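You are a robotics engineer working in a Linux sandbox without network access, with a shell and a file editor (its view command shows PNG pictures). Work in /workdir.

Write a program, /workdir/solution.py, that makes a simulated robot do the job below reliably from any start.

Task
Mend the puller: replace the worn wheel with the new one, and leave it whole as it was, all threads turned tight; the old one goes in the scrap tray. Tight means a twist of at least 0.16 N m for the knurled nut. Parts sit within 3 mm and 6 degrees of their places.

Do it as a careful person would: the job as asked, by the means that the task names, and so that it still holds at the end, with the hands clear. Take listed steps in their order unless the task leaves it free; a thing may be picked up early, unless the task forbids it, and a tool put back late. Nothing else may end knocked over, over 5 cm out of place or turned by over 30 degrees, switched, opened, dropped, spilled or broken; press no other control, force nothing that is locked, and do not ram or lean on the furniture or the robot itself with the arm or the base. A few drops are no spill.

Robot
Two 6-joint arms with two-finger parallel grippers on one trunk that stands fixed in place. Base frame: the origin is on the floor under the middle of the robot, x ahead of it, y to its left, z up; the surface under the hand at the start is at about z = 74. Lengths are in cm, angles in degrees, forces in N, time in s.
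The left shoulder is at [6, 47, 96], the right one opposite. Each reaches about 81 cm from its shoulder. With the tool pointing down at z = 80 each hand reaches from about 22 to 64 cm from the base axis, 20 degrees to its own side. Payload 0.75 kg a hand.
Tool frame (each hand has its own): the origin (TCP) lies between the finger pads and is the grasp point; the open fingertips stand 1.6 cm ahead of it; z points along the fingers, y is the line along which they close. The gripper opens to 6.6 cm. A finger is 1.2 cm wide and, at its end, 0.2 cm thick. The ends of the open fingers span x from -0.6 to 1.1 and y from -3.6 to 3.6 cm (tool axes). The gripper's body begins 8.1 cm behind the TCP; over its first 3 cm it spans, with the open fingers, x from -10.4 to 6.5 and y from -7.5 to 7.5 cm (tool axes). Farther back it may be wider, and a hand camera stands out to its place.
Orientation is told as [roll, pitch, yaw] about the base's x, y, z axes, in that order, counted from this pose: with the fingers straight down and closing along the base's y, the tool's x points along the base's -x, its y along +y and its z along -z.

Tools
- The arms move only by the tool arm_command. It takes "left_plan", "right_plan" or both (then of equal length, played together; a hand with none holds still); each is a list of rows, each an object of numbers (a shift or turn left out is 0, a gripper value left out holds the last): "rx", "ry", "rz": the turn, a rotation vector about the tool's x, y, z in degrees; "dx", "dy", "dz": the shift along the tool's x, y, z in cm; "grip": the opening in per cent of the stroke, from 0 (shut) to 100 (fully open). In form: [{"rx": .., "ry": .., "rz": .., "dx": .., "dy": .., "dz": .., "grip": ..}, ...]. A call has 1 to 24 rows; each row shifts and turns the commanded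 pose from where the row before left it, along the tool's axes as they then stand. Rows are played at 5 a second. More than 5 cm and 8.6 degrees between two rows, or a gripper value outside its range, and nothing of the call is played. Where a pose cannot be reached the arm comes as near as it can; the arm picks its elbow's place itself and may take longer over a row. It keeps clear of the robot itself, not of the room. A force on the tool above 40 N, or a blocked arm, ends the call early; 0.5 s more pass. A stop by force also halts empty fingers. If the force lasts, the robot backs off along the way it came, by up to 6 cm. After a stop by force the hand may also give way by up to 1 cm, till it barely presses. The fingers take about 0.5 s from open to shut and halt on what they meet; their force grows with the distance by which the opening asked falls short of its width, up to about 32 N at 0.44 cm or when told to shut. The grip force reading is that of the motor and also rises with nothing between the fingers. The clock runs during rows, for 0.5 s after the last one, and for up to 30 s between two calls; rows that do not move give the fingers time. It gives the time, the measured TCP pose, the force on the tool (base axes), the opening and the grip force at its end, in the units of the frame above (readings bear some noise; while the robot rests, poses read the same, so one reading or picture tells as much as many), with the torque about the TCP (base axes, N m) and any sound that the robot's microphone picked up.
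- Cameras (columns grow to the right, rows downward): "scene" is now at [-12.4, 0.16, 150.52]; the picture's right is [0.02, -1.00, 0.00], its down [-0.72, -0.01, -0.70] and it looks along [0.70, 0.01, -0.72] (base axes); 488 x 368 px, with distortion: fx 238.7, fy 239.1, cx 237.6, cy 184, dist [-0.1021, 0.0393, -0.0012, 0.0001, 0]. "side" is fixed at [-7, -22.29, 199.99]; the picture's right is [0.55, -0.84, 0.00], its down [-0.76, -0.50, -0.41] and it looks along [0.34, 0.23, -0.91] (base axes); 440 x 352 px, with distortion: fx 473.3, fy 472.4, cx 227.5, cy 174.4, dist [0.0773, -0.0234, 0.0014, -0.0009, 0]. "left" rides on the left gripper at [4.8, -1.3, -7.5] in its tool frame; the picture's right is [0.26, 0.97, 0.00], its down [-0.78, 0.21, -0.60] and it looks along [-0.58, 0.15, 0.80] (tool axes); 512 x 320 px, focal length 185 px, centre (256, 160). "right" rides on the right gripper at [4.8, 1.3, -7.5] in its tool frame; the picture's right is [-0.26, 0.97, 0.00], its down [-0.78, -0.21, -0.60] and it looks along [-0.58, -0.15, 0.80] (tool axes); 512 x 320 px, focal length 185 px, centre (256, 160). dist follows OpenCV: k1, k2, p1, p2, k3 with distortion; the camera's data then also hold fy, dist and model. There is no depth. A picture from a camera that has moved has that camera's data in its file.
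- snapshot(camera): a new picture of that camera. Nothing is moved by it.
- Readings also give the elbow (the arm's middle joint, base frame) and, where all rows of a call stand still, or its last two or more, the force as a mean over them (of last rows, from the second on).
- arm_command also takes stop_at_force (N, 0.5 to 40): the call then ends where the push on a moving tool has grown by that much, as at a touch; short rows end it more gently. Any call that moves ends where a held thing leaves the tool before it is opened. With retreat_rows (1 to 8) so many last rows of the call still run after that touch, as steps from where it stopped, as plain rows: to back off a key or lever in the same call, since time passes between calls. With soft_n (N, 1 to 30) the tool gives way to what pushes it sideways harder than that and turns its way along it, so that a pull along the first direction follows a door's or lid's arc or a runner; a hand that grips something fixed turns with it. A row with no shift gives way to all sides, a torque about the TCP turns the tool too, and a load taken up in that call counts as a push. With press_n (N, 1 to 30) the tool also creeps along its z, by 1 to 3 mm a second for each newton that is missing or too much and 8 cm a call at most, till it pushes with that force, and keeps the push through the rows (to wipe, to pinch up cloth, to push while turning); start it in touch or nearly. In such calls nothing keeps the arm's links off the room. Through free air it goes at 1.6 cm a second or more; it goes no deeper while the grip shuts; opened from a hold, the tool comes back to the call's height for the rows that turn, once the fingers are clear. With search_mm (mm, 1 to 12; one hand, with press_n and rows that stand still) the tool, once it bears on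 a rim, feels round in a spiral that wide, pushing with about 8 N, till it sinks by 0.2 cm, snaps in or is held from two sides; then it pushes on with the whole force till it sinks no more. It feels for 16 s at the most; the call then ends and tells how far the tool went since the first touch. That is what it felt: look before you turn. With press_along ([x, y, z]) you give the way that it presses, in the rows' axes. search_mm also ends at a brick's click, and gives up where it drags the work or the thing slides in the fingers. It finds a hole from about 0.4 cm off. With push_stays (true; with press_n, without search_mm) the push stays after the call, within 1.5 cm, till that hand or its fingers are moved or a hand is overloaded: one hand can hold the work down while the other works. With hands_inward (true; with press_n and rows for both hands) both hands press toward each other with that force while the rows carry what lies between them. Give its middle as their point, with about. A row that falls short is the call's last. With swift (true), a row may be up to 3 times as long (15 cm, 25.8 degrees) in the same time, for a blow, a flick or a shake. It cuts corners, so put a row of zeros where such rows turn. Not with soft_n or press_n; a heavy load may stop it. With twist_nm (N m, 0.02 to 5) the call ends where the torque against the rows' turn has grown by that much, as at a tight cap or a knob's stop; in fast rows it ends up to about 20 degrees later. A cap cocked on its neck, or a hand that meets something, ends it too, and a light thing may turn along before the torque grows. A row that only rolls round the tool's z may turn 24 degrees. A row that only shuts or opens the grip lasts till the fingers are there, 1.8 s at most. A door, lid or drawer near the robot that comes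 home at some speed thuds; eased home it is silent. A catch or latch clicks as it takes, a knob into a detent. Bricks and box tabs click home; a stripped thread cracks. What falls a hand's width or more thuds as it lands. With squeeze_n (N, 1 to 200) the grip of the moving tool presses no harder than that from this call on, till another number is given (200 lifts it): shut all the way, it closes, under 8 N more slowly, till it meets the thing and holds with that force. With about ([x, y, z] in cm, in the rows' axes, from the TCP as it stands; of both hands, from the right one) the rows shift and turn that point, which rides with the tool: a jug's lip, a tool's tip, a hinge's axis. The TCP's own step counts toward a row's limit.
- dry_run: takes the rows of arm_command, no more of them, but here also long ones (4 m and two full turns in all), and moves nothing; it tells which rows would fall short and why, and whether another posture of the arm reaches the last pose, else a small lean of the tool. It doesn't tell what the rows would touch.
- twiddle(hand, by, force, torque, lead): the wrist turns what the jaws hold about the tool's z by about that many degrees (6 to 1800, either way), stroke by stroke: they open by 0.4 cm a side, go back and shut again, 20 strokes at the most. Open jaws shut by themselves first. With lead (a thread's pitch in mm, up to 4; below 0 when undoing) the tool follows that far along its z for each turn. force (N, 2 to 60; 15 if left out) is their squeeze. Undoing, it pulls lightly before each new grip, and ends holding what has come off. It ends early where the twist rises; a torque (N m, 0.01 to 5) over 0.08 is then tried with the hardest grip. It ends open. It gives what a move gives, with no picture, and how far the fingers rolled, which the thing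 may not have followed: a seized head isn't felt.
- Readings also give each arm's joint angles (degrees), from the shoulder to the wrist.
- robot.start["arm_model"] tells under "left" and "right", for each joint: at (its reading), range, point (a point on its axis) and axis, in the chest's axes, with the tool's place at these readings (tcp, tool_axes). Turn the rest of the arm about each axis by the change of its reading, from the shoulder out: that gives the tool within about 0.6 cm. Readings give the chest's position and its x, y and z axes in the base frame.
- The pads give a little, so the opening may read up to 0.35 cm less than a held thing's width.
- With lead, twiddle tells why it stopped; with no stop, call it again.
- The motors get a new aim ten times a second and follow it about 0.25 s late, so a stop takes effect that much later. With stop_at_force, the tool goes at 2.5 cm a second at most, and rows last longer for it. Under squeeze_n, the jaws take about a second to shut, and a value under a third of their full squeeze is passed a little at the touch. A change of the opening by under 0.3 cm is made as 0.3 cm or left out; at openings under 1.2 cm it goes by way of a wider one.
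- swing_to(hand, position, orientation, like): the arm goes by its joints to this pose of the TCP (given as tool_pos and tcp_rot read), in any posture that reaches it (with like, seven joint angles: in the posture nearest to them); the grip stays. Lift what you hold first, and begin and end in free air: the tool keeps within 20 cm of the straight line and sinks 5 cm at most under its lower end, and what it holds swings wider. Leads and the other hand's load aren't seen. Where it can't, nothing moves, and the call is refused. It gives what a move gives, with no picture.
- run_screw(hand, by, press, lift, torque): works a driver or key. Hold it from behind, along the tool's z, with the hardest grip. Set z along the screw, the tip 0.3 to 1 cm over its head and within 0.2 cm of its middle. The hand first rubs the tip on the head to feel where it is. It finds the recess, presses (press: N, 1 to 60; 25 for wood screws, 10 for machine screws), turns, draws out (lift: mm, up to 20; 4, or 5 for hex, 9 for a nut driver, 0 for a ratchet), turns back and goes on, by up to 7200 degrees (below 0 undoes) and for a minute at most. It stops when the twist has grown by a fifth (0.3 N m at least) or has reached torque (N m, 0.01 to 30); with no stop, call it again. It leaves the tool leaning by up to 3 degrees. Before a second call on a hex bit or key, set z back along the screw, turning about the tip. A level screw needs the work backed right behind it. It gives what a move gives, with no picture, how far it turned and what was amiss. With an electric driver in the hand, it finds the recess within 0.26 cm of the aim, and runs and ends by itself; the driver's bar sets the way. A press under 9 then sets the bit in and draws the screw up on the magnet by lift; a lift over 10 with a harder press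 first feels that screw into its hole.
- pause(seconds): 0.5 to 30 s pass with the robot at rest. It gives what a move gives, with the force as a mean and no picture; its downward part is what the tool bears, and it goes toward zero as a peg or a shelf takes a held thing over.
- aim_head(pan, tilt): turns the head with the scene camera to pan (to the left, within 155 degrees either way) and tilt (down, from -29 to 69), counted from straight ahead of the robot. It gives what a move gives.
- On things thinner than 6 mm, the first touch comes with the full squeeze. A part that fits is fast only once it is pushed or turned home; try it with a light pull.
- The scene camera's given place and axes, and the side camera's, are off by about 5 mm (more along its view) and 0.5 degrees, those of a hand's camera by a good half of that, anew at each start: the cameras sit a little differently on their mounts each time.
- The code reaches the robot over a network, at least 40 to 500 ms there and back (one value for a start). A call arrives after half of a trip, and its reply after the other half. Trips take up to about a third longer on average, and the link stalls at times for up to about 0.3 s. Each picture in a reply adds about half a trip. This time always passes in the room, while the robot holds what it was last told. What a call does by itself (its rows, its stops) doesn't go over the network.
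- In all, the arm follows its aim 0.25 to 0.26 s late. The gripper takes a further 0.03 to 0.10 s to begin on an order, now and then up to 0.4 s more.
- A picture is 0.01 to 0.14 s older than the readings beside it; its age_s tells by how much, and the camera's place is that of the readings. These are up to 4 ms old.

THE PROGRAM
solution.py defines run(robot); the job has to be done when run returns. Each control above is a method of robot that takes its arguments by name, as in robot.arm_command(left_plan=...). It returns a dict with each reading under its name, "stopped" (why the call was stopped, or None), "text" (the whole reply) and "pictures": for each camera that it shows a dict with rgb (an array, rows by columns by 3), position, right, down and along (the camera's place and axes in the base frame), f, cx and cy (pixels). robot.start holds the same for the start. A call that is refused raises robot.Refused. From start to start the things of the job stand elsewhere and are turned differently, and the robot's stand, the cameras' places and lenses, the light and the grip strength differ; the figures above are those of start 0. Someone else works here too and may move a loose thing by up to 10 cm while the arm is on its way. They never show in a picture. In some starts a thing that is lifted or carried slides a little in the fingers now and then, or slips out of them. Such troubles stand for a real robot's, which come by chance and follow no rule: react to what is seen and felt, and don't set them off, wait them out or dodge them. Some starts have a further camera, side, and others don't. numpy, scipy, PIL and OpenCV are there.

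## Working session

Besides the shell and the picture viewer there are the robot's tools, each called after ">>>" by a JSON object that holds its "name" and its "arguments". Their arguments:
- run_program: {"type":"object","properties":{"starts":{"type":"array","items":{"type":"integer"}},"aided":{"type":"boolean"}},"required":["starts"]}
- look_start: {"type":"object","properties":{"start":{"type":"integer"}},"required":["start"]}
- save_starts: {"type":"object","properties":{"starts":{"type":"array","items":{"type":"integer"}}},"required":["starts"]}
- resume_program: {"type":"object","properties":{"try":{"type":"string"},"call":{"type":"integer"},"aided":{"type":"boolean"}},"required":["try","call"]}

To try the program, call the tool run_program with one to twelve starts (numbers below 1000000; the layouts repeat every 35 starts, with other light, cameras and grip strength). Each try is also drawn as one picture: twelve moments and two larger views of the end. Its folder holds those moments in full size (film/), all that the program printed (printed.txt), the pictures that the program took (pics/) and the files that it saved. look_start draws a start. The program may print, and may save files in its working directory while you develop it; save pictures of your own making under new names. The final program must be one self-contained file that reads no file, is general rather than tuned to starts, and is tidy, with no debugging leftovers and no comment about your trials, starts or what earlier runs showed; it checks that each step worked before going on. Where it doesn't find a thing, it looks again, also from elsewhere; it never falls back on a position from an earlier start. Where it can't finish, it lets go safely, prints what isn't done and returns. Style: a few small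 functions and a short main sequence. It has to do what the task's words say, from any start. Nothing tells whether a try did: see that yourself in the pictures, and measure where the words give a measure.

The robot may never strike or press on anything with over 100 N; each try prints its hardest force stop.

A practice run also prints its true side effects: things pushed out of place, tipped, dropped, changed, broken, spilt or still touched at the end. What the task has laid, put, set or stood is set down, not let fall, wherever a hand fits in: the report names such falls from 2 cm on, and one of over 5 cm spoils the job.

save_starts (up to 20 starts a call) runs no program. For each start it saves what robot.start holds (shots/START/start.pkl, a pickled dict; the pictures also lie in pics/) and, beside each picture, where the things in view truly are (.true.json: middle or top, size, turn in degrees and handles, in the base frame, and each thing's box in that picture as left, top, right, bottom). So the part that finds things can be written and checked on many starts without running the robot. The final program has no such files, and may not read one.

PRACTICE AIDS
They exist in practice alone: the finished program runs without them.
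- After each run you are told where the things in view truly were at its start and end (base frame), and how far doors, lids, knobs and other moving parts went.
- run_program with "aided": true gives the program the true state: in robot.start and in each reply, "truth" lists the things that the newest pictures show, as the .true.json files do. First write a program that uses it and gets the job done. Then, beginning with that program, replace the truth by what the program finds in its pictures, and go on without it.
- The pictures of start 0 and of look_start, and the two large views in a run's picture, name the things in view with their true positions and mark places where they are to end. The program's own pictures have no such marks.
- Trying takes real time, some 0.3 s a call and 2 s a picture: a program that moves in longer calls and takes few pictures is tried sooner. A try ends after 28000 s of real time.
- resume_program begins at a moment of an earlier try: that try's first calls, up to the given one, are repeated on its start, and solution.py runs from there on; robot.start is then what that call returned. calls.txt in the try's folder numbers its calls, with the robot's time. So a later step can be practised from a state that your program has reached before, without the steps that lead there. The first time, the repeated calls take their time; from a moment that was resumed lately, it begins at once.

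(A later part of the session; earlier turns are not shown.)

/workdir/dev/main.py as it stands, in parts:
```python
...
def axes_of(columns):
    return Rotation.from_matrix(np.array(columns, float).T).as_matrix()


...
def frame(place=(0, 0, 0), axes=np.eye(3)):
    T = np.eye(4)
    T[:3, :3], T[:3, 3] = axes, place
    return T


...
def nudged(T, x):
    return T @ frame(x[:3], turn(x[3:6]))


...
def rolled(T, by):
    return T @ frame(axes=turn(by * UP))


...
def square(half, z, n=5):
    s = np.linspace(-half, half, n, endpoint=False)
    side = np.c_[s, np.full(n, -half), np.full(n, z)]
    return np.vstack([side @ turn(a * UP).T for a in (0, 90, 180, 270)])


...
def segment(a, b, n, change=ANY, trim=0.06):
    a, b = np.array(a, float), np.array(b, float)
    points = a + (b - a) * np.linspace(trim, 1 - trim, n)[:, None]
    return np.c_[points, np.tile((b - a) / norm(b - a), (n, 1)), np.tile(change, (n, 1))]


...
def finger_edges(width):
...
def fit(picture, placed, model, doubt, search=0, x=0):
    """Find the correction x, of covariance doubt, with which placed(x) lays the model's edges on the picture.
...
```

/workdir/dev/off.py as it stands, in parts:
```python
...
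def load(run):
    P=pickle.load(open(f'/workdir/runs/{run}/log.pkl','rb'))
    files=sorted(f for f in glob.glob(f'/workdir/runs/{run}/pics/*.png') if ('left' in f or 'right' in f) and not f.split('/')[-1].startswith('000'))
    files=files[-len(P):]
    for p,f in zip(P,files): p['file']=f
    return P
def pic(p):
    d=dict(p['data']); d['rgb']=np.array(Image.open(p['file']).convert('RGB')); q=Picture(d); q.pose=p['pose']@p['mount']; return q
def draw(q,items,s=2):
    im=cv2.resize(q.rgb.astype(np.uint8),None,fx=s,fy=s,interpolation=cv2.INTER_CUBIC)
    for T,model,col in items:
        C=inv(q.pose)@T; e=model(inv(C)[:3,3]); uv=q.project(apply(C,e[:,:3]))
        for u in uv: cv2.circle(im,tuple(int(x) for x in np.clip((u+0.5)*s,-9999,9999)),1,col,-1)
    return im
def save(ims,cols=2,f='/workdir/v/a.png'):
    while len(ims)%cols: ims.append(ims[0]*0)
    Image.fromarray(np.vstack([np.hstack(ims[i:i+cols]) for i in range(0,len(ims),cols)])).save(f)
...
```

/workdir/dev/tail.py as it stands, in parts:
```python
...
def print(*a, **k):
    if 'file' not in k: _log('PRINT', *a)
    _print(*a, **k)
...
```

View /workdir/v/a.png

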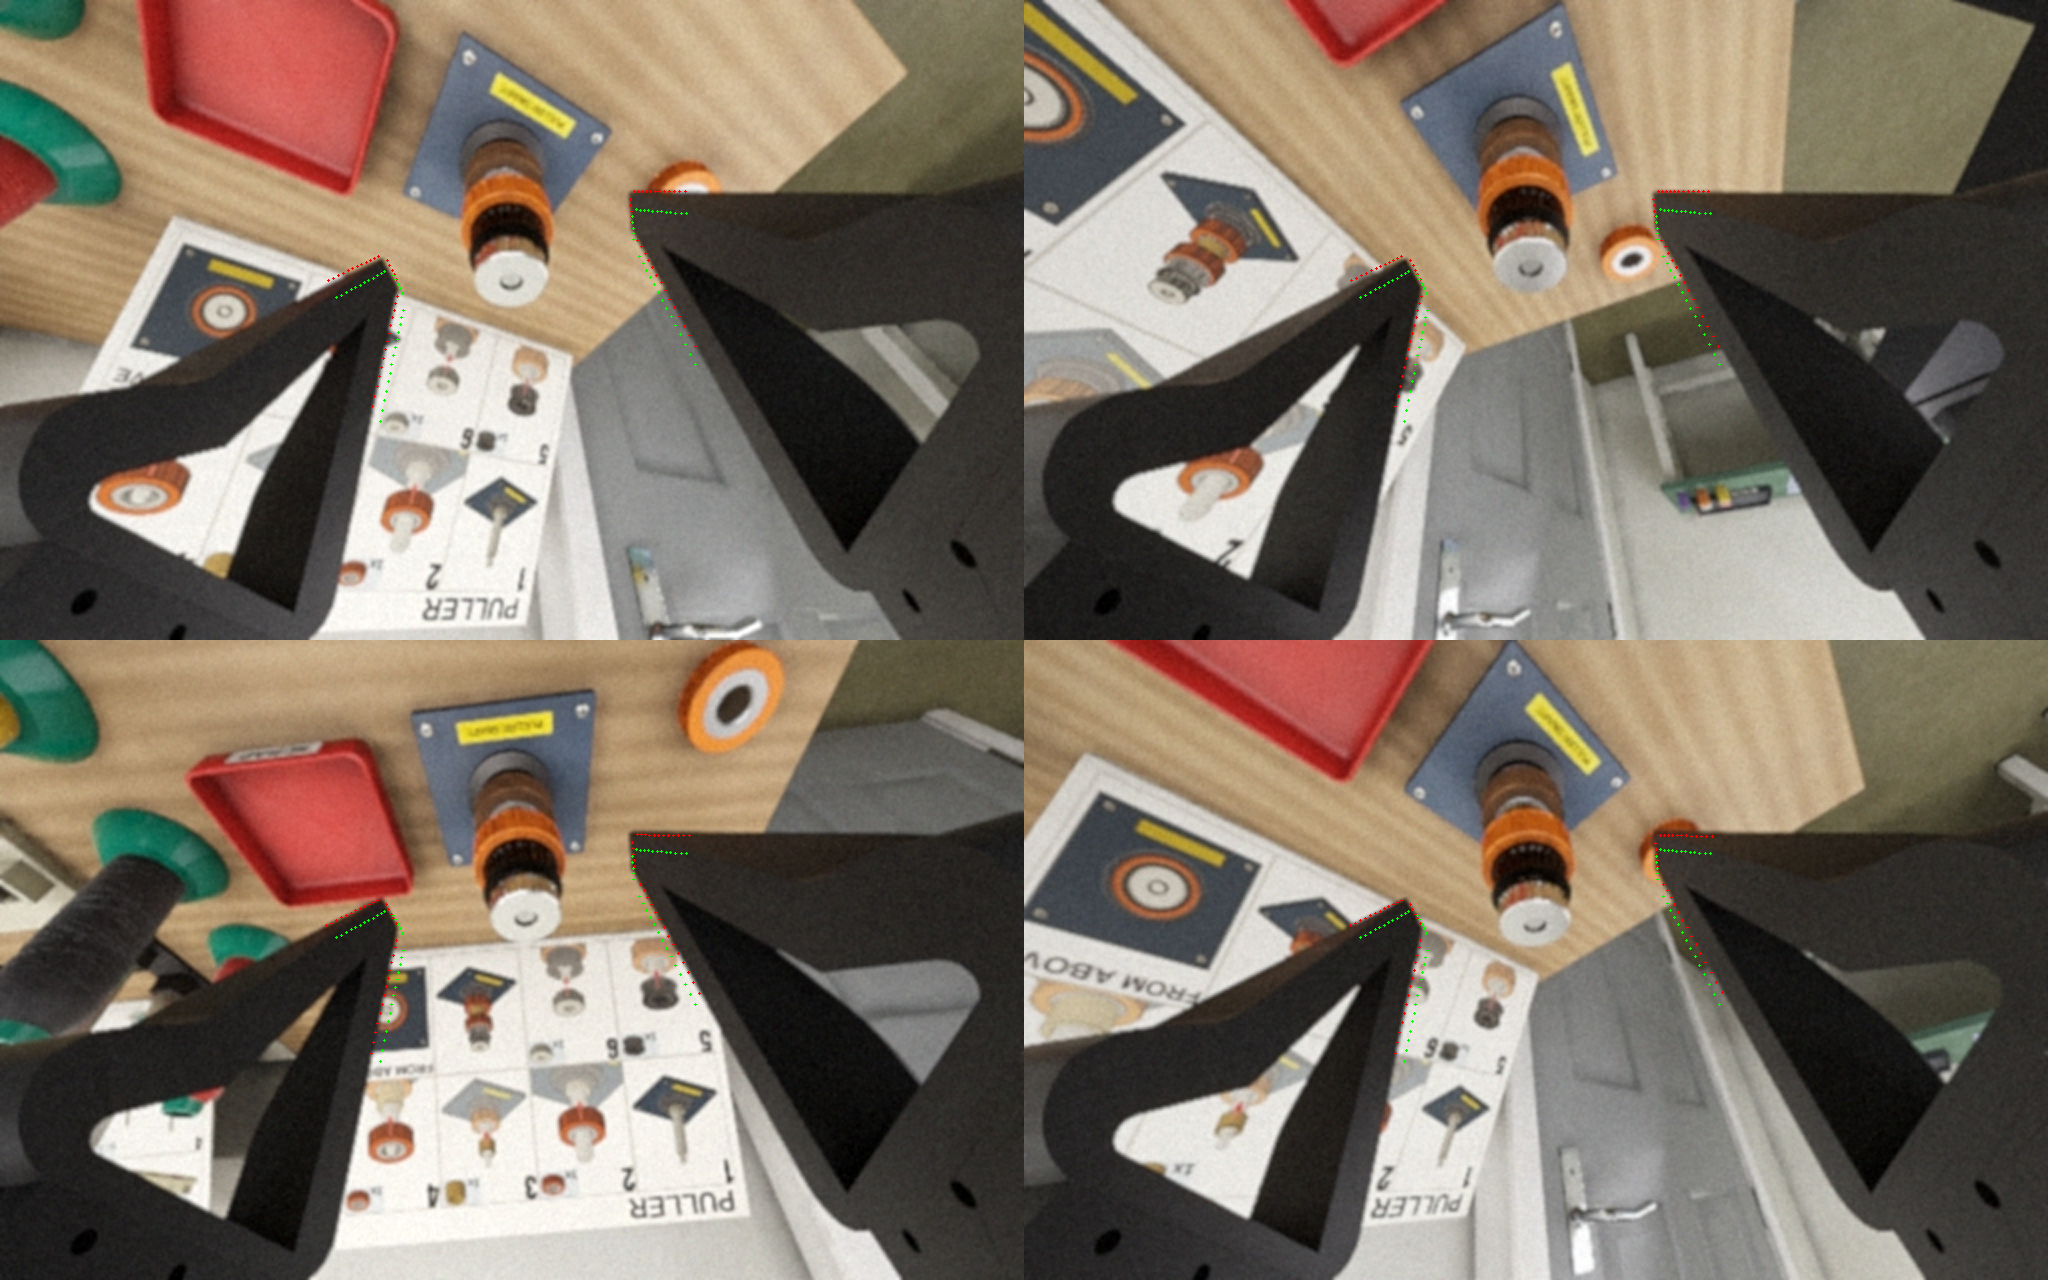

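```bash
cd /workdir/dev; cat > t62.py <<'E'
from off import *
import os
def both(p,mount):
    q=pic(p); out=[]
    model=lambda eye: finger_edges(p['width'])
    x,_,share=fit(q,lambda x: inv(mount)@frame(x),model,0.4**2*np.eye(3),18)
    out.append('%s %.2f'%(x,share))
    for r in (0.4,0.8):
        x,_,share=fit(q,lambda x: inv(nudged(mount,x)),model,np.diag(np.square([0.4]*3+[r]*3)),18)
        out.append('%s %s %.2f'%(-mount[:3,:3]@x[:3],x[3:],share))
    return ' | '.join(out)
for run in sorted(glob.glob('/workdir/runs/042_start*')):
    P=load(os.path.basename(run)); print(run)
    m=P[0]['mount']
    for p in P[:4 if '62' not in run else 6]:
        if p['width']>6.5 and not p['held']: print('  ',both(p,m))
E
python3 t62.py
```

```text
/workdir/runs/042_start57
   [ 0.23 -0.01 -0.76] 0.68 | [ 0.19 -0.08 -0.84] [ 0.03 -0.25  0.72] 0.85 | [ 0.21 -0.14 -0.82] [ 0.26 -0.53  0.84] 0.85
   [-0.02  0.25 -0.21] 0.94 | [-0.    0.26 -0.19] [ 0.04  0.01 -0.29] 0.94 | [-0.    0.25 -0.18] [ 0.07 -0.04 -0.33] 0.92
   [-0.02  0.25 -0.21] 0.94 | [-0.    0.26 -0.19] [ 0.04  0.01 -0.3 ] 0.94 | [-0.    0.25 -0.18] [ 0.07 -0.04 -0.33] 0.92
   [-0.02  0.26 -0.14] 0.98 | [-0.01  0.27 -0.17] [ 0.03  0.02 -0.24] 0.98 | [-0.01  0.27 -0.18] [ 0.03  0.02 -0.28] 0.98
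/workdir/runs/042_start58
   [0.07 0.36 0.1 ] 0.68 | [0.11 0.33 0.1 ] [-0.01 -0.02 -0.52] 0.89 | [0.1  0.32 0.1 ] [-0.07 -0.12 -0.6 ] 0.89
   [0.12 0.33 0.11] 0.98 | [0.11 0.32 0.11] [ 0.06 -0.05 -0.4 ] 0.98 | [0.1  0.3  0.11] [ 0.06 -0.14 -0.46] 0.98
   [0.12 0.32 0.1 ] 0.98 | [0.1  0.32 0.11] [ 0.01 -0.05 -0.41] 0.98 | [0.09 0.3  0.11] [-0.04 -0.16 -0.48] 0.98
   [0.13 0.33 0.09] 0.74 | [0.1  0.32 0.12] [ 0.09 -0.02 -0.46] 0.94 | [0.1  0.3  0.13] [ 0.14 -0.12 -0.52] 0.94
/workdir/runs/042_start59
   [ 0.24  0.28 -0.12] 0.92 | [ 0.24  0.28 -0.12] [-0.08 -0.02 -0.05] 0.92 | [ 0.22  0.27 -0.13] [-0.18 -0.04 -0.05] 0.92
   [ 0.24  0.28 -0.11] 0.92 | [ 0.23  0.28 -0.12] [-0.08 -0.02 -0.07] 0.92 | [ 0.22  0.26 -0.13] [-0.2  -0.05 -0.07] 0.92
   [ 0.24  0.29 -0.11] 0.95 | [ 0.24  0.28 -0.1 ] [-0.04 -0.04 -0.08] 0.95 | [ 0.24  0.27 -0.11] [-0.08 -0.09 -0.09] 0.95
   [ 0.23  0.29 -0.09] 0.94 | [ 0.23  0.27 -0.1 ] [-0.07 -0.08 -0.03] 0.94 | [ 0.22  0.26 -0.11] [-0.13 -0.15 -0.03] 0.94
/workdir/runs/042_start60
   [ 0.12 -0.12 -0.17] 0.92 | [ 0.14 -0.11 -0.14] [ 0.07  0.07 -0.3 ] 0.92 | [ 0.14 -0.1  -0.14] [ 0.1   0.12 -0.33] 0.90
   [ 0.12 -0.12 -0.17] 0.90 | [ 0.14 -0.11 -0.14] [ 0.07  0.07 -0.29] 0.92 | [ 0.14 -0.1  -0.14] [ 0.1   0.12 -0.32] 0.92
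   [ 0.12 -0.12 -0.14] 0.97 | [ 0.14 -0.12 -0.13] [ 0.09  0.02 -0.28] 0.98 | [ 0.15 -0.12 -0.12] [ 0.17  0.03 -0.3 ] 0.98
   [ 0.13 -0.12 -0.11] 0.97 | [ 0.14 -0.12 -0.13] [ 0.1   0.02 -0.29] 0.97 | [ 0.15 -0.12 -0.12] [ 0.16  0.04 -0.31] 0.98
/workdir/runs/042_start61
   [0.04 0.09 0.18] 0.71 | [0.05 0.1  0.23] [ 0.    0.02 -0.47] 0.90 | [0.05 0.09 0.22] [-0.05 -0.   -0.53] 0.90
   [0.07 0.09 0.24] 0.92 | [0.06 0.09 0.24] [ 0.08  0.01 -0.41] 0.98 | [0.07 0.08 0.24] [ 0.11 -0.03 -0.45] 0.98
   [0.07 0.09 0.24] 0.95 | [0.06 0.09 0.24] [ 0.07  0.02 -0.4 ] 0.98 | [0.07 0.08 0.24] [ 0.1  -0.02 -0.44] 0.98
   [0.07 0.09 0.24] 0.89 | [0.06 0.09 0.24] [ 0.09  0.01 -0.4 ] 0.98 | [0.07 0.08 0.25] [ 0.15  0.01 -0.47] 0.98
/workdir/runs/042_start62
   [0.44 0.   0.09] 0.71 | [ 0.42 -0.02 -0.02] [-0.06 -0.07  0.67] 1.00 | [ 0.4  -0.03 -0.04] [-0.25 -0.1   0.78] 1.00
   [ 0.45 -0.01  0.08] 0.63 | [ 0.43 -0.02 -0.01] [-0.05 -0.06  0.68] 0.94 | [ 0.41 -0.02 -0.02] [-0.21 -0.04  0.76] 0.94
   [ 0.42  0.01 -0.1 ] 0.73 | [ 0.43  0.01 -0.01] [0.03 0.03 0.72] 1.00 | [ 0.41  0.03 -0.01] [-0.07  0.17  0.81] 1.00
   [ 0.4   0.   -0.08] 0.74 | [ 0.44 -0.03 -0.  ] [ 0.03 -0.15  0.71] 0.95 | [ 0.43 -0.06 -0.01] [-0.08 -0.27  0.85] 0.95
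   [ 0.44 -0.    0.1 ] 0.73 | [ 0.43 -0.02 -0.01] [-0.05 -0.08  0.69] 1.00 | [ 0.4  -0.03 -0.03] [-0.21 -0.06  0.78] 1.00
   [ 0.45 -0.01  0.09] 0.71 | [ 0.44 -0.02 -0.01] [ 0.01 -0.03  0.65] 1.00 | [ 0.43 -0.02 -0.02] [-0.07 -0.07  0.78] 1.00
/workdir/runs/042_start63
   [-0.08  0.1  -0.19] 0.97 | [-0.07  0.09 -0.22] [ 0.05 -0.07 -0.27] 0.95 | [-0.07  0.07 -0.23] [ 0.04 -0.21 -0.33] 0.95
   [-0.08  0.1  -0.19] 0.97 | [-0.07  0.09 -0.22] [ 0.06 -0.07 -0.28] 0.95 | [-0.07  0.07 -0.22] [ 0.07 -0.2  -0.34] 0.95
   [-0.07  0.09 -0.28] 0.90 | [-0.06  0.09 -0.22] [ 0.1  -0.09 -0.43] 1.00 | [-0.05  0.07 -0.2 ] [ 0.21 -0.19 -0.5 ] 1.00
   [-0.06  0.1  -0.21] 0.98 | [-0.06  0.09 -0.21] [ 0.11 -0.05 -0.28] 0.98 | [-0.05  0.07 -0.2 ] [ 0.2  -0.13 -0.31] 0.98
/workdir/runs/042_start64
   [ 0.23  0.1  -0.22] 0.73 | [ 0.25  0.09 -0.17] [ 0.   -0.04 -0.52] 0.87 | [ 0.23  0.08 -0.18] [-0.09 -0.15 -0.61] 0.87
   [ 0.25  0.09 -0.07] 0.81 | [ 0.24  0.1  -0.16] [-0.05 -0.03 -0.52] 1.00 | [ 0.22  0.08 -0.18] [-0.19 -0.14 -0.6 ] 1.00
   [ 0.25  0.09 -0.08] 0.79 | [ 0.24  0.1  -0.16] [-0.05 -0.03 -0.52] 1.00 | [ 0.22  0.08 -0.18] [-0.19 -0.14 -0.6 ] 1.00
   [ 0.24  0.09 -0.05] 0.81 | [ 0.24  0.1  -0.17] [-0.05 -0.02 -0.51] 0.97 | [ 0.22  0.09 -0.18] [-0.21 -0.12 -0.59] 0.97
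```

```bash
cd /workdir/dev; ls ../runs | wc -l; nproc; cat > t63.py <<'E'
from off import *
import os
from multiprocessing import Pool
def nominal(s):
    return frame((4.83, -1.275 * s, -7.44), axes_of([(0.256 * s, 0.9667, 0), (-0.7759, 0.2054 * s, -0.5966), (-0.5767, 0.1528 * s, 0.8026)]))
def one(run):
    try: P=load(run)
    except Exception as e: return []
    out=[]
    for side,s in (('left',1),('right',-1)):
        try: Q=[p for p in P if side in p['file'].split('/')[-1] and p['width']>6.5 and not p['held']][:6]
        except Exception: return []
        if len(Q)<3: continue
        res=[]
        for p in Q:
            q=pic(p); model=lambda eye: finger_edges(p['width']); pl=lambda x: inv(nudged(nominal(s),x))
            a=fit(q,pl,model,0.4**2*np.eye(6),18)
            b=max([a]+[fit(q,pl,model,0.4**2*np.eye(6),r,np.r_[0,0,z,0,0,0]) for r,z in ((18,-0.5),(18,0.5))],key=lambda f:f[2])
            c=fit(q,pl,model,0.4**2*np.eye(6),9,a[0])
            res.append([np.r_[f[0],f[2]] for f in (a,b,c)])
        out.append((run,side,np.array(res)))
    return out
runs={}
for r in sorted(os.listdir('/workdir/runs')):
    if os.path.exists(f'/workdir/runs/{r}/log.pkl') and len(glob.glob(f'/workdir/runs/{r}/pics/*.png'))>12 and os.path.exists(f'/workdir/runs/{r}/pics/001_scene.png'): runs[r.split('_')[1]]=r
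with Pool(4) as p: R=sum(p.map(one,list(runs.values())),[])
pickle.dump(R,open('t63.pkl','wb'))
print(len(R))
for v in range(3):
    print('variant',v)
    rows=[]
    for run,side,res in R:
        r=res[:,v]; ref=np.median(res[:,1][res[:,1,6]>=np.median(res[:,1,6])],0)
        for k,x in enumerate(r):
            e=norm(x[:3]-ref[:3]); rows.append((e,x[6]))
            if e>0.15 and x[6]>0.75: print('  ',run,side,k,x,'ref',ref)
    rows=np.array(rows); print('n',len(rows),'share pct',np.percentile(rows[:,1],[1,5,10,25,50]),'err pct',np.percentile(rows[:,0],[50,90,99]))
for side in ('left','right'):
    a=np.array([np.median(res[:,1],0) for run,s,res in R if s==side]); print(side,len(a),a.mean(0),a.std(0), a[:,6].min())
E
python3 t63.py
```

```text
114
2
102
variant 0
   029_start0 right 2 [-0.07  0.07  0.55 -0.06  0.26 -0.67  0.9 ] ref [ 0.2   0.27 -0.19 -0.06 -0.01  0.26  1.  ]
   026_start8 right 2 [-0.01 -0.1   0.85 -0.    0.26 -0.51  0.89] ref [ 0.29  0.06  0.15 -0.05 -0.05  0.33  1.  ]
   028_start14 left 0 [ 0.3  -0.64  0.74  0.02 -0.22  0.72  0.9 ] ref [ 0.01 -0.46  0.01  0.15  0.05 -0.45  0.94]
   028_start14 left 5 [ 0.3  -0.64  0.76  0.05 -0.24  0.7   0.9 ] ref [ 0.01 -0.46  0.01  0.15  0.05 -0.45  0.94]
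   028_start16 left 5 [ 0.34 -0.21  0.94  0.03 -0.22  0.79  0.9 ] ref [ 0.05 -0.03  0.15 -0.05  0.09 -0.33  0.96]
   028_start18 left 0 [ 0.08 -0.12  0.23  0.   -0.31  0.59  0.87] ref [-0.2   0.09 -0.51  0.08  0.05 -0.31  1.  ]
   028_start18 left 4 [ 0.07 -0.14  0.26  0.01 -0.33  0.48  0.77] ref [-0.2   0.09 -0.51  0.08  0.05 -0.31  1.  ]
   028_start19 left 0 [ 0.26 -0.04  0.63  0.04 -0.24  0.84  0.92] ref [-0.02  0.17 -0.17  0.05 -0.03 -0.16  0.92]
   028_start19 left 4 [ 0.27 -0.06  0.67 -0.04 -0.36  0.72  0.85] ref [-0.02  0.17 -0.17  0.05 -0.03 -0.16  0.92]
   029_start21 left 4 [ 0.22 -0.18  0.35  0.01 -0.24  0.67  0.9 ] ref [-0.06 -0.   -0.39 -0.01  0.1  -0.36  0.95]
   029_start29 left 0 [ 0.22 -0.27  0.82  0.05 -0.17  0.7   0.9 ] ref [-0.06 -0.08  0.07  0.12  0.02 -0.35  0.97]
   029_start29 right 4 [-0.08 -0.28  0.61  0.01  0.28 -0.65  0.92] ref [ 0.22 -0.09 -0.11  0.07 -0.06  0.4   0.98]
   029_start30 left 0 [ 0.07  0.03  0.47 -0.02 -0.25  0.62  0.87] ref [-0.2   0.22 -0.28  0.04 -0.   -0.34  0.97]
   029_start31 left 0 [ 0.31 -0.31  0.67  0.04 -0.2   0.89  0.9 ] ref [ 0.05 -0.11 -0.09  0.12 -0.01 -0.18  0.97]
   029_start34 left 0 [ 0.08 -0.21  0.7   0.1  -0.22  0.62  0.9 ] ref [-0.2  -0.05 -0.    0.08 -0.   -0.31  0.94]
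   030_start38 left 0 [ 0.08 -0.01  0.05  0.04 -0.08  0.11  0.79] ref [-0.12  0.11 -0.66 -0.05 -0.09 -0.2   1.  ]
   030_start40 right 2 [-0.14 -0.02  0.54  0.05  0.19 -0.64  0.9 ] ref [ 0.11  0.19 -0.24  0.06  0.11  0.37  0.98]
   030_start41 left 0 [ 0.35 -0.21  0.66  0.07 -0.18  0.74  0.89] ref [ 0.07 -0.01 -0.16  0.11  0.04 -0.32  0.92]
   030_start44 right 0 [-0.19 -0.19  0.7   0.01  0.32 -0.77  0.9 ] ref [ 0.1  -0.01 -0.07  0.01  0.03  0.33  1.  ]
   030_start44 right 1 [-0.18 -0.19  0.69  0.03  0.27 -0.71  0.92] ref [ 0.1  -0.01 -0.07  0.01  0.03  0.33  1.  ]
   030_start44 right 4 [-0.17 -0.19  0.7   0.04  0.23 -0.72  0.89] ref [ 0.1  -0.01 -0.07  0.01  0.03  0.33  1.  ]
   042_start57 left 0 [ 0.03 -0.34  0.8   0.03 -0.25  0.72  0.85] ref [-0.25 -0.17  0.11  0.04  0.01 -0.29  0.94]
n 612 share pct [0.79 0.87 0.89 0.92 0.95] err pct [0.01 0.02 0.85]
variant 1
   026_start8 right 2 [-0.01 -0.1   0.85 -0.    0.26 -0.51  0.89] ref [ 0.29  0.06  0.15 -0.05 -0.05  0.33  1.  ]
   028_start13 left 0 [ 0.12 -0.37  1.27  0.06 -0.27  0.69  0.92] ref [-0.18 -0.18  0.53  0.07 -0.03 -0.37  0.98]
   028_start14 left 5 [ 0.3  -0.64  0.76  0.05 -0.24  0.7   0.9 ] ref [ 0.01 -0.46  0.01  0.15  0.05 -0.45  0.94]
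   028_start15 left 5 [ 0.07 -0.32  0.85  0.03 -0.31  0.56  0.9 ] ref [-0.21 -0.14  0.12  0.02 -0.06 -0.57  0.98]
   028_start16 left 4 [ 0.34 -0.2   0.94  0.03 -0.25  0.8   0.9 ] ref [ 0.05 -0.03  0.15 -0.05  0.09 -0.33  0.96]
   028_start16 left 5 [ 0.34 -0.21  0.94  0.03 -0.22  0.79  0.9 ] ref [ 0.05 -0.03  0.15 -0.05  0.09 -0.33  0.96]
   028_start18 left 0 [ 0.08 -0.12  0.23  0.   -0.31  0.59  0.87] ref [-0.2   0.09 -0.51  0.08  0.05 -0.31  1.  ]
   028_start18 left 4 [ 0.07 -0.14  0.26  0.01 -0.33  0.48  0.77] ref [-0.2   0.09 -0.51  0.08  0.05 -0.31  1.  ]
   028_start19 left 0 [ 0.26 -0.04  0.63  0.04 -0.24  0.84  0.92] ref [-0.02  0.17 -0.17  0.05 -0.03 -0.16  0.92]
   029_start21 left 4 [ 0.22 -0.18  0.35  0.01 -0.24  0.67  0.9 ] ref [-0.06 -0.   -0.39 -0.01  0.1  -0.36  0.95]
   029_start21 left 5 [ 0.22 -0.18  0.36 -0.   -0.24  0.65  0.9 ] ref [-0.06 -0.   -0.39 -0.01  0.1  -0.36  0.95]
   029_start29 right 4 [-0.08 -0.28  0.61  0.01  0.28 -0.65  0.92] ref [ 0.22 -0.09 -0.11  0.07 -0.06  0.4   0.98]
   029_start30 left 0 [ 0.07  0.03  0.47 -0.02 -0.25  0.62  0.87] ref [-0.2   0.22 -0.28  0.04 -0.   -0.34  0.97]
   029_start31 left 0 [ 0.31 -0.31  0.67  0.04 -0.2   0.89  0.9 ] ref [ 0.05 -0.11 -0.09  0.12 -0.01 -0.18  0.97]
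   029_start34 left 0 [ 0.08 -0.21  0.7   0.1  -0.22  0.62  0.9 ] ref [-0.2  -0.05 -0.    0.08 -0.   -0.31  0.94]
   030_start38 left 0 [ 0.08 -0.01  0.05  0.04 -0.08  0.11  0.79] ref [-0.12  0.11 -0.66 -0.05 -0.09 -0.2   1.  ]
   030_start44 left 5 [ 0.4  -0.35  0.8   0.05 -0.21  0.93  0.89] ref [ 0.12 -0.17  0.02  0.02  0.01 -0.17  0.91]
   030_start44 right 1 [-0.18 -0.19  0.69  0.03  0.27 -0.71  0.92] ref [ 0.1  -0.01 -0.07  0.01  0.03  0.33  1.  ]
   030_start46 left 5 [ 0.16 -0.26  0.72 -0.04 -0.27  0.83  0.9 ] ref [-0.11 -0.07 -0.01  0.03 -0.04 -0.16  0.94]
   032_start47 right 0 [-0.13 -0.1   1.    0.    0.33 -0.73  0.87] ref [ 0.17  0.09  0.24 -0.08  0.08  0.21  0.94]
   032_start47 right 1 [-0.13 -0.1   1.    0.    0.32 -0.72  0.87] ref [ 0.17  0.09  0.24 -0.08  0.08  0.21  0.94]
   042_start57 left 0 [ 0.03 -0.34  0.8   0.03 -0.25  0.72  0.85] ref [-0.25 -0.17  0.11  0.04  0.01 -0.29  0.94]
   042_start59 left 0 [ 0.01 -0.29  1.26  0.02 -0.36  0.85  0.92] ref [-0.28 -0.11  0.55 -0.   -0.15 -0.17  0.92]
   042_start59 left 1 [ 0.01 -0.29  1.26  0.02 -0.36  0.84  0.92] ref [-0.28 -0.11  0.55 -0.   -0.15 -0.17  0.92]
   042_start64 left 0 [ 0.14 -0.12  1.    0.   -0.3   0.51  0.89] ref [-0.16  0.07  0.26 -0.05 -0.03 -0.52  1.  ]
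n 612 share pct [0.84 0.87 0.89 0.92 0.95] err pct [0.01 0.03 0.84]
variant 2
   029_start0 right 2 [-0.07  0.07  0.55 -0.06  0.26 -0.66  0.9 ] ref [ 0.2   0.27 -0.19 -0.06 -0.01  0.26  1.  ]
   026_start8 right 2 [-0.01 -0.1   0.85 -0.    0.26 -0.51  0.89] ref [ 0.29  0.06  0.15 -0.05 -0.05  0.33  1.  ]
   028_start13 left 0 [ 0.12 -0.37  1.27  0.06 -0.27  0.69  0.92] ref [-0.18 -0.18  0.53  0.07 -0.03 -0.37  0.98]
   028_start14 left 0 [ 0.3  -0.64  0.74  0.02 -0.22  0.72  0.9 ] ref [ 0.01 -0.46  0.01  0.15  0.05 -0.45  0.94]
   028_start14 left 5 [ 0.3  -0.64  0.76  0.05 -0.24  0.7   0.9 ] ref [ 0.01 -0.46  0.01  0.15  0.05 -0.45  0.94]
   028_start16 left 5 [ 0.34 -0.21  0.94  0.03 -0.22  0.79  0.9 ] ref [ 0.05 -0.03  0.15 -0.05  0.09 -0.33  0.96]
   028_start18 left 4 [ 0.07 -0.14  0.26  0.01 -0.32  0.49  0.77] ref [-0.2   0.09 -0.51  0.08  0.05 -0.31  1.  ]
   028_start19 left 0 [ 0.26 -0.03  0.63  0.04 -0.24  0.84  0.92] ref [-0.02  0.17 -0.17  0.05 -0.03 -0.16  0.92]
   028_start19 left 4 [ 0.27 -0.06  0.67 -0.04 -0.36  0.72  0.85] ref [-0.02  0.17 -0.17  0.05 -0.03 -0.16  0.92]
   029_start21 left 4 [ 0.22 -0.18  0.35  0.01 -0.24  0.67  0.9 ] ref [-0.06 -0.   -0.39 -0.01  0.1  -0.36  0.95]
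   029_start22 left 0 [ 0.26  0.01  0.97  0.01 -0.23  0.91  0.84] ref [-0.03  0.2   0.2  -0.09 -0.04 -0.02  0.98]
   029_start22 left 1 [ 0.26  0.01  0.97 -0.01 -0.23  0.92  0.84] ref [-0.03  0.2   0.2  -0.09 -0.04 -0.02  0.98]
   029_start29 left 0 [ 0.22 -0.27  0.82  0.05 -0.17  0.7   0.9 ] ref [-0.06 -0.08  0.07  0.12  0.02 -0.35  0.97]
   029_start29 right 4 [-0.08 -0.28  0.61  0.01  0.28 -0.65  0.92] ref [ 0.22 -0.09 -0.11  0.07 -0.06  0.4   0.98]
   029_start30 left 0 [ 0.07  0.03  0.47 -0.02 -0.25  0.62  0.87] ref [-0.2   0.22 -0.28  0.04 -0.   -0.34  0.97]
   029_start31 left 0 [ 0.31 -0.31  0.67  0.03 -0.2   0.89  0.9 ] ref [ 0.05 -0.11 -0.09  0.12 -0.01 -0.18  0.97]
   029_start34 left 0 [ 0.08 -0.21  0.7   0.1  -0.22  0.62  0.9 ] ref [-0.2  -0.05 -0.    0.08 -0.   -0.31  0.94]
   030_start38 left 0 [ 0.08 -0.01  0.05  0.04 -0.08  0.11  0.77] ref [-0.12  0.11 -0.66 -0.05 -0.09 -0.2   1.  ]
   030_start40 right 2 [-0.14 -0.02  0.54  0.05  0.19 -0.64  0.9 ] ref [ 0.11  0.19 -0.24  0.06  0.11  0.37  0.98]
   030_start41 left 0 [ 0.35 -0.21  0.66  0.07 -0.18  0.73  0.89] ref [ 0.07 -0.01 -0.16  0.11  0.04 -0.32  0.92]
   030_start41 left 5 [ 0.35 -0.2   0.64  0.07 -0.19  0.78  0.9 ] ref [ 0.07 -0.01 -0.16  0.11  0.04 -0.32  0.92]
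   030_start44 left 5 [ 0.4  -0.35  0.8   0.05 -0.21  0.92  0.89] ref [ 0.12 -0.17  0.02  0.02  0.01 -0.17  0.91]
   030_start44 right 0 [-0.19 -0.19  0.7   0.01  0.32 -0.77  0.9 ] ref [ 0.1  -0.01 -0.07  0.01  0.03  0.33  1.  ]
   030_start44 right 1 [-0.18 -0.19  0.69  0.03  0.27 -0.71  0.92] ref [ 0.1  -0.01 -0.07  0.01  0.03  0.33  1.  ]
   030_start44 right 4 [-0.17 -0.19  0.7   0.05  0.23 -0.72  0.89] ref [ 0.1  -0.01 -0.07  0.01  0.03  0.33  1.  ]
   042_start57 left 0 [ 0.03 -0.34  0.8   0.03 -0.25  0.72  0.85] ref [-0.25 -0.17  0.11  0.04  0.01 -0.29  0.94]
   042_start59 left 0 [ 0.01 -0.29  1.26  0.02 -0.36  0.85  0.92] ref [-0.28 -0.11  0.55 -0.   -0.15 -0.17  0.92]
   042_start64 left 0 [ 0.14 -0.12  1.    0.   -0.3   0.51  0.89] ref [-0.16  0.07  0.26 -0.05 -0.03 -0.52  1.  ]
n 612 share pct [0.73 0.87 0.89 0.92 0.95] err pct [0.01 0.03 0.85]
left 54 [-0.04 -0.02  0.04  0.03 -0.01 -0.26  0.95] [0.16 0.15 0.32 0.05 0.06 0.11 0.02] 0.9032258064516129
right 48 [ 0.02  0.   -0.    0.   -0.    0.24  0.97] [0.16 0.17 0.31 0.06 0.05 0.13 0.02] 0.8790322580645161
```

```bash
cd /workdir/dev; cat > t64.py <<'E'
from off import *
def nominal(s):
    return frame((4.83, -1.275 * s, -7.44), axes_of([(0.256 * s, 0.9667, 0), (-0.7759, 0.2054 * s, -0.5966), (-0.5767, 0.1528 * s, 0.8026)]))
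ims=[]
for run,side,k,bad,ref in (('028_start19','left',0,[ 0.26,-0.04,0.63,0.04,-0.24,0.84],[-0.02,0.17,-0.17,0.05,-0.03,-0.16]),('030_start44','right',1,[-0.18,-0.19,0.69,0.03,0.27,-0.71],[0.1,-0.01,-0.07,0.01,0.03,0.33])):
    P=load(run); s=1 if side=='left' else -1
    p=[p for p in P if side in p['file'].split('/')[-1] and p['width']>6.5 and not p['held']][k]
    q=pic(p); q.pose=np.eye(4); m=lambda e:finger_edges(p['width'])
    im=draw(q,[(inv(nudged(nominal(s),np.array(bad))),m,(255,0,0)),(inv(nudged(nominal(s),np.array(ref))),m,(0,255,0))],5)
    ims.append(im[350:1150,500:2100])
save(ims,1)
E
python3 t64.py
```

```text
(no output)
```

View /workdir/v/a.png

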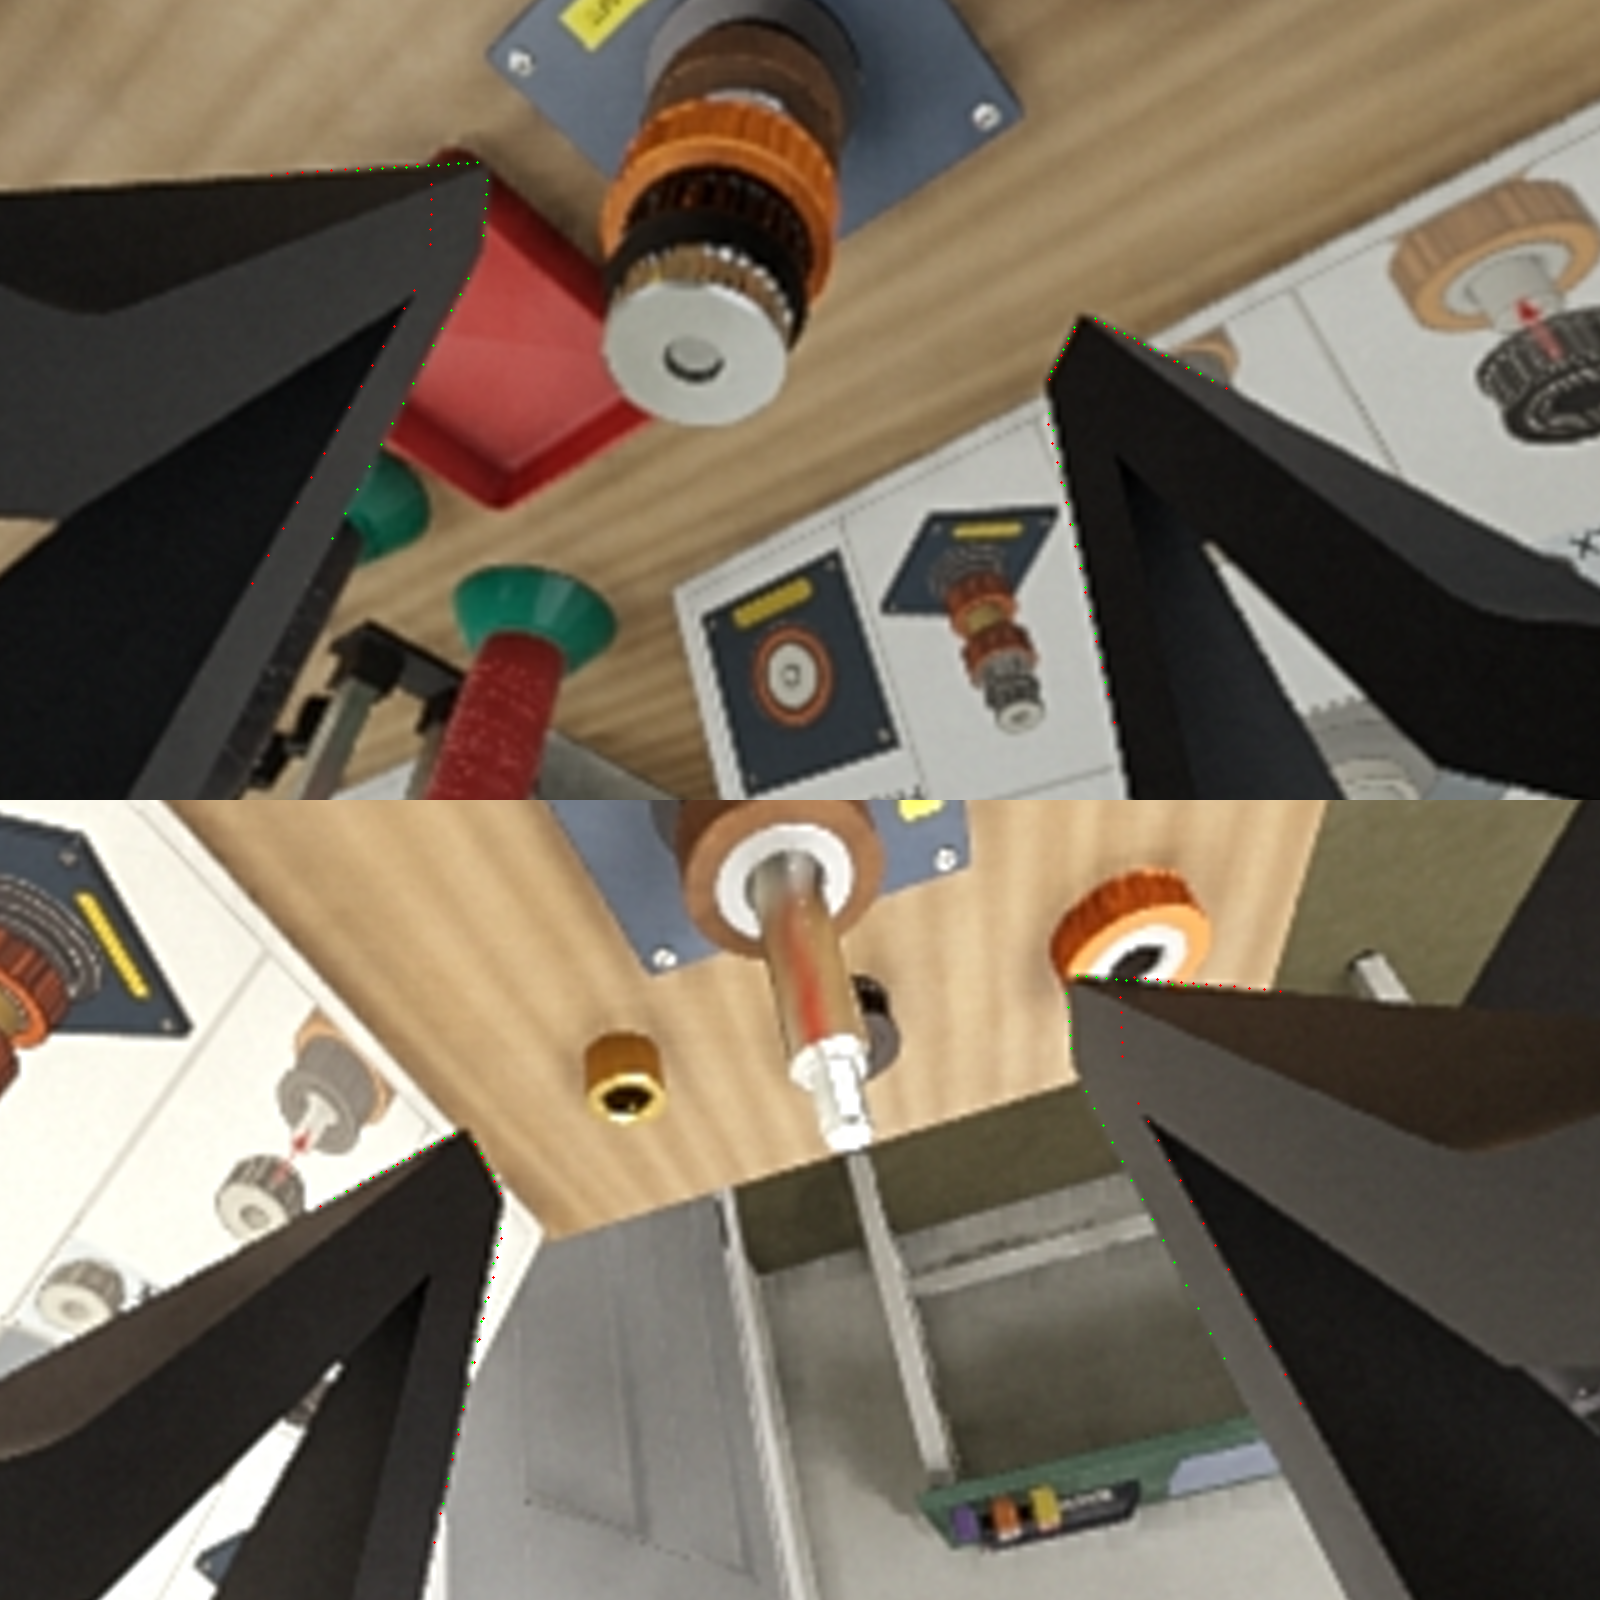

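```bash
cd /workdir/dev; cat > t65.py <<'E'
from off import *
import os
from multiprocessing import Pool
def nominal(s):
    return rolled(frame((4.83, -1.275 * s, -7.44), axes_of([(0.256 * s, 0.9667, 0), (-0.7759, 0.2054 * s, -0.5966), (-0.5767, 0.1528 * s, 0.8026)])),-0.27*s)
def fe(width,a,b,c):
    edges = []
    for s in (-1, 1):
        near, far = (np.array([x, s * (width / 2 + 0.073), 1.82]) for x in (0.8, -0.255))
        change = np.full(3, -60.0 * s)
        edges += [segment(near + (0.436, 0.76 * s, -2), near, a, change, 0.1), segment(near, far, b, change, 0.2),
                  segment(far, far + (-1.208, 0.288 * s, -4), c, change, 0.1)]
    return np.vstack(edges)
V=[((12,5,14),0.25),((12,12,12),0.25),((12,12,12),0.15),((12,14,10),0.2)]
def one(run):
    try: P=load(run)
    except Exception as e: return []
    out=[]
    for side,s in (('left',1),('right',-1)):
        try: Q=[p for p in P if side in p['file'].split('/')[-1] and p['width']>6.5 and not p['held']][:6]
        except Exception: return []
        if len(Q)<3: continue
        res=[]
        for p in Q:
            q=pic(p); pl=lambda x: inv(nudged(nominal(s),x))
            F=[fit(q,pl,lambda eye: fe(p['width'],*n),np.diag(np.square([0.3,0.3,0.4,r,r,r])),18) for n,r in V]
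            res.append([np.r_[f[0],f[2]] for f in F])
        out.append((run,side,np.array(res)))
    return out
runs={}
for r in sorted(os.listdir('/workdir/runs')):
    if os.path.exists(f'/workdir/runs/{r}/log.pkl') and len(glob.glob(f'/workdir/runs/{r}/pics/*.png'))>9 and os.path.exists(f'/workdir/runs/{r}/pics/001_scene.png'): runs[r.split('_')[1]]=r
with Pool(2) as p: R=sum(p.map(one,list(runs.values())),[])
print(len(R))
for v in range(len(V)):
    print('variant',V[v])
    rows=[]
    for run,side,res in R:
        r=res[:,v]; ref=np.median(res[:,1][res[:,1,6]>=np.median(res[:,1,6])],0)
        for k,x in enumerate(r):
            e=norm(x[:3]-ref[:3]); rows.append((e,x[6]))
    rows=np.array(rows); good=rows[:,0]<0.15
    print('n',len(rows),'good share pct',np.percentile(rows[good,1],[0,1,5,10,25,50]),'err pct',np.percentile(rows[good,0],[50,90,99]),'bad',np.sort(rows[~good,1]))
    print('  62:',[res[:,v,6] for run,side,res in R if '62' in run])
for side in ('left','right'):
    a=np.array([np.median(res[:,1],0) for run,s,res in R if s==side]); print(side,len(a),a.mean(0),a.std(0), a[:,6].min())
print(np.round(nominal(1),4))
E
python3 t65.py
```

```text
103
variant ((12, 5, 14), 0.25)
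n 618 good share pct [0.79 0.84 0.87 0.89 0.92 0.97] err pct [0.01 0.02 0.04] bad [0.61 0.63 0.63 0.65 0.65 0.65 0.66 0.66 0.68 0.68 0.68 0.68 0.68 0.69 0.71 0.71 0.71 0.71 0.71 0.71 0.71 0.71 0.71 0.73]
  62: [array([0.98, 0.94, 1.  , 0.95, 1.  , 1.  ])]
variant ((12, 12, 12), 0.25)
n 618 good share pct [0.74 0.79 0.83 0.86 0.93 0.97] err pct [0.01 0.02 0.03] bad [0.49 0.56 0.56 0.64 0.64 0.64 0.65 0.67 0.68 0.68 0.75]
  62: [array([0.99, 0.97, 1.  , 0.96, 1.  , 1.  ])]
variant ((12, 12, 12), 0.15)
n 618 good share pct [0.74 0.79 0.83 0.86 0.93 0.97] err pct [0.01 0.02 0.03] bad [0.47 0.54 0.56 0.61 0.62 0.62 0.64 0.65 0.67 0.68 0.74]
  62: [array([0.99, 0.97, 1.  , 0.82, 1.  , 1.  ])]
variant ((12, 14, 10), 0.2)
n 618 good share pct [0.67 0.76 0.81 0.86 0.93 0.97] err pct [0.01 0.02 0.04] bad [0.4  0.44 0.47 0.53 0.56 0.61 0.61 0.61 0.62 0.62 0.64 0.65 0.67 0.78]
  62: [array([0.99, 0.96, 1.  , 0.96, 1.  , 1.  ])]
left 54 [-0.04 -0.03  0.04  0.01 -0.   -0.02  0.95] [0.17 0.15 0.32 0.03 0.03 0.1  0.03] 0.8888888888888888
right 49 [ 0.02  0.01  0.   -0.01 -0.    0.01  0.97] [0.16 0.17 0.31 0.03 0.03 0.12 0.03] 0.8888888888888888
[[ 0.26 -0.77 -0.58  4.83]
 [ 0.97  0.21  0.15 -1.27]
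 [ 0.   -0.6   0.8  -7.44]
 [ 0.    0.    0.    1.  ]]
```

```bash
cd /workdir/dev; python3 - <<'E'
import sys; sys.path.insert(0,'/workdir/dev')
from off import *
np.set_printoptions(precision=4)
for s in (1,-1):
    T=rolled(frame((4.83, -1.275 * s, -7.44), axes_of([(0.256 * s, 0.9667, 0), (-0.7759, 0.2054 * s, -0.5966), (-0.5767, 0.1528 * s, 0.8026)])),-0.28*s)
    print(T[:3,:3].T)
E
```

```text
[[ 0.2598  0.9657  0.0029]
 [-0.7746  0.2101 -0.5966]
 [-0.5767  0.1528  0.8026]]
[[-0.2598  0.9657 -0.0029]
 [-0.7746 -0.2101 -0.5966]
 [-0.5767 -0.1528  0.8026]]
```

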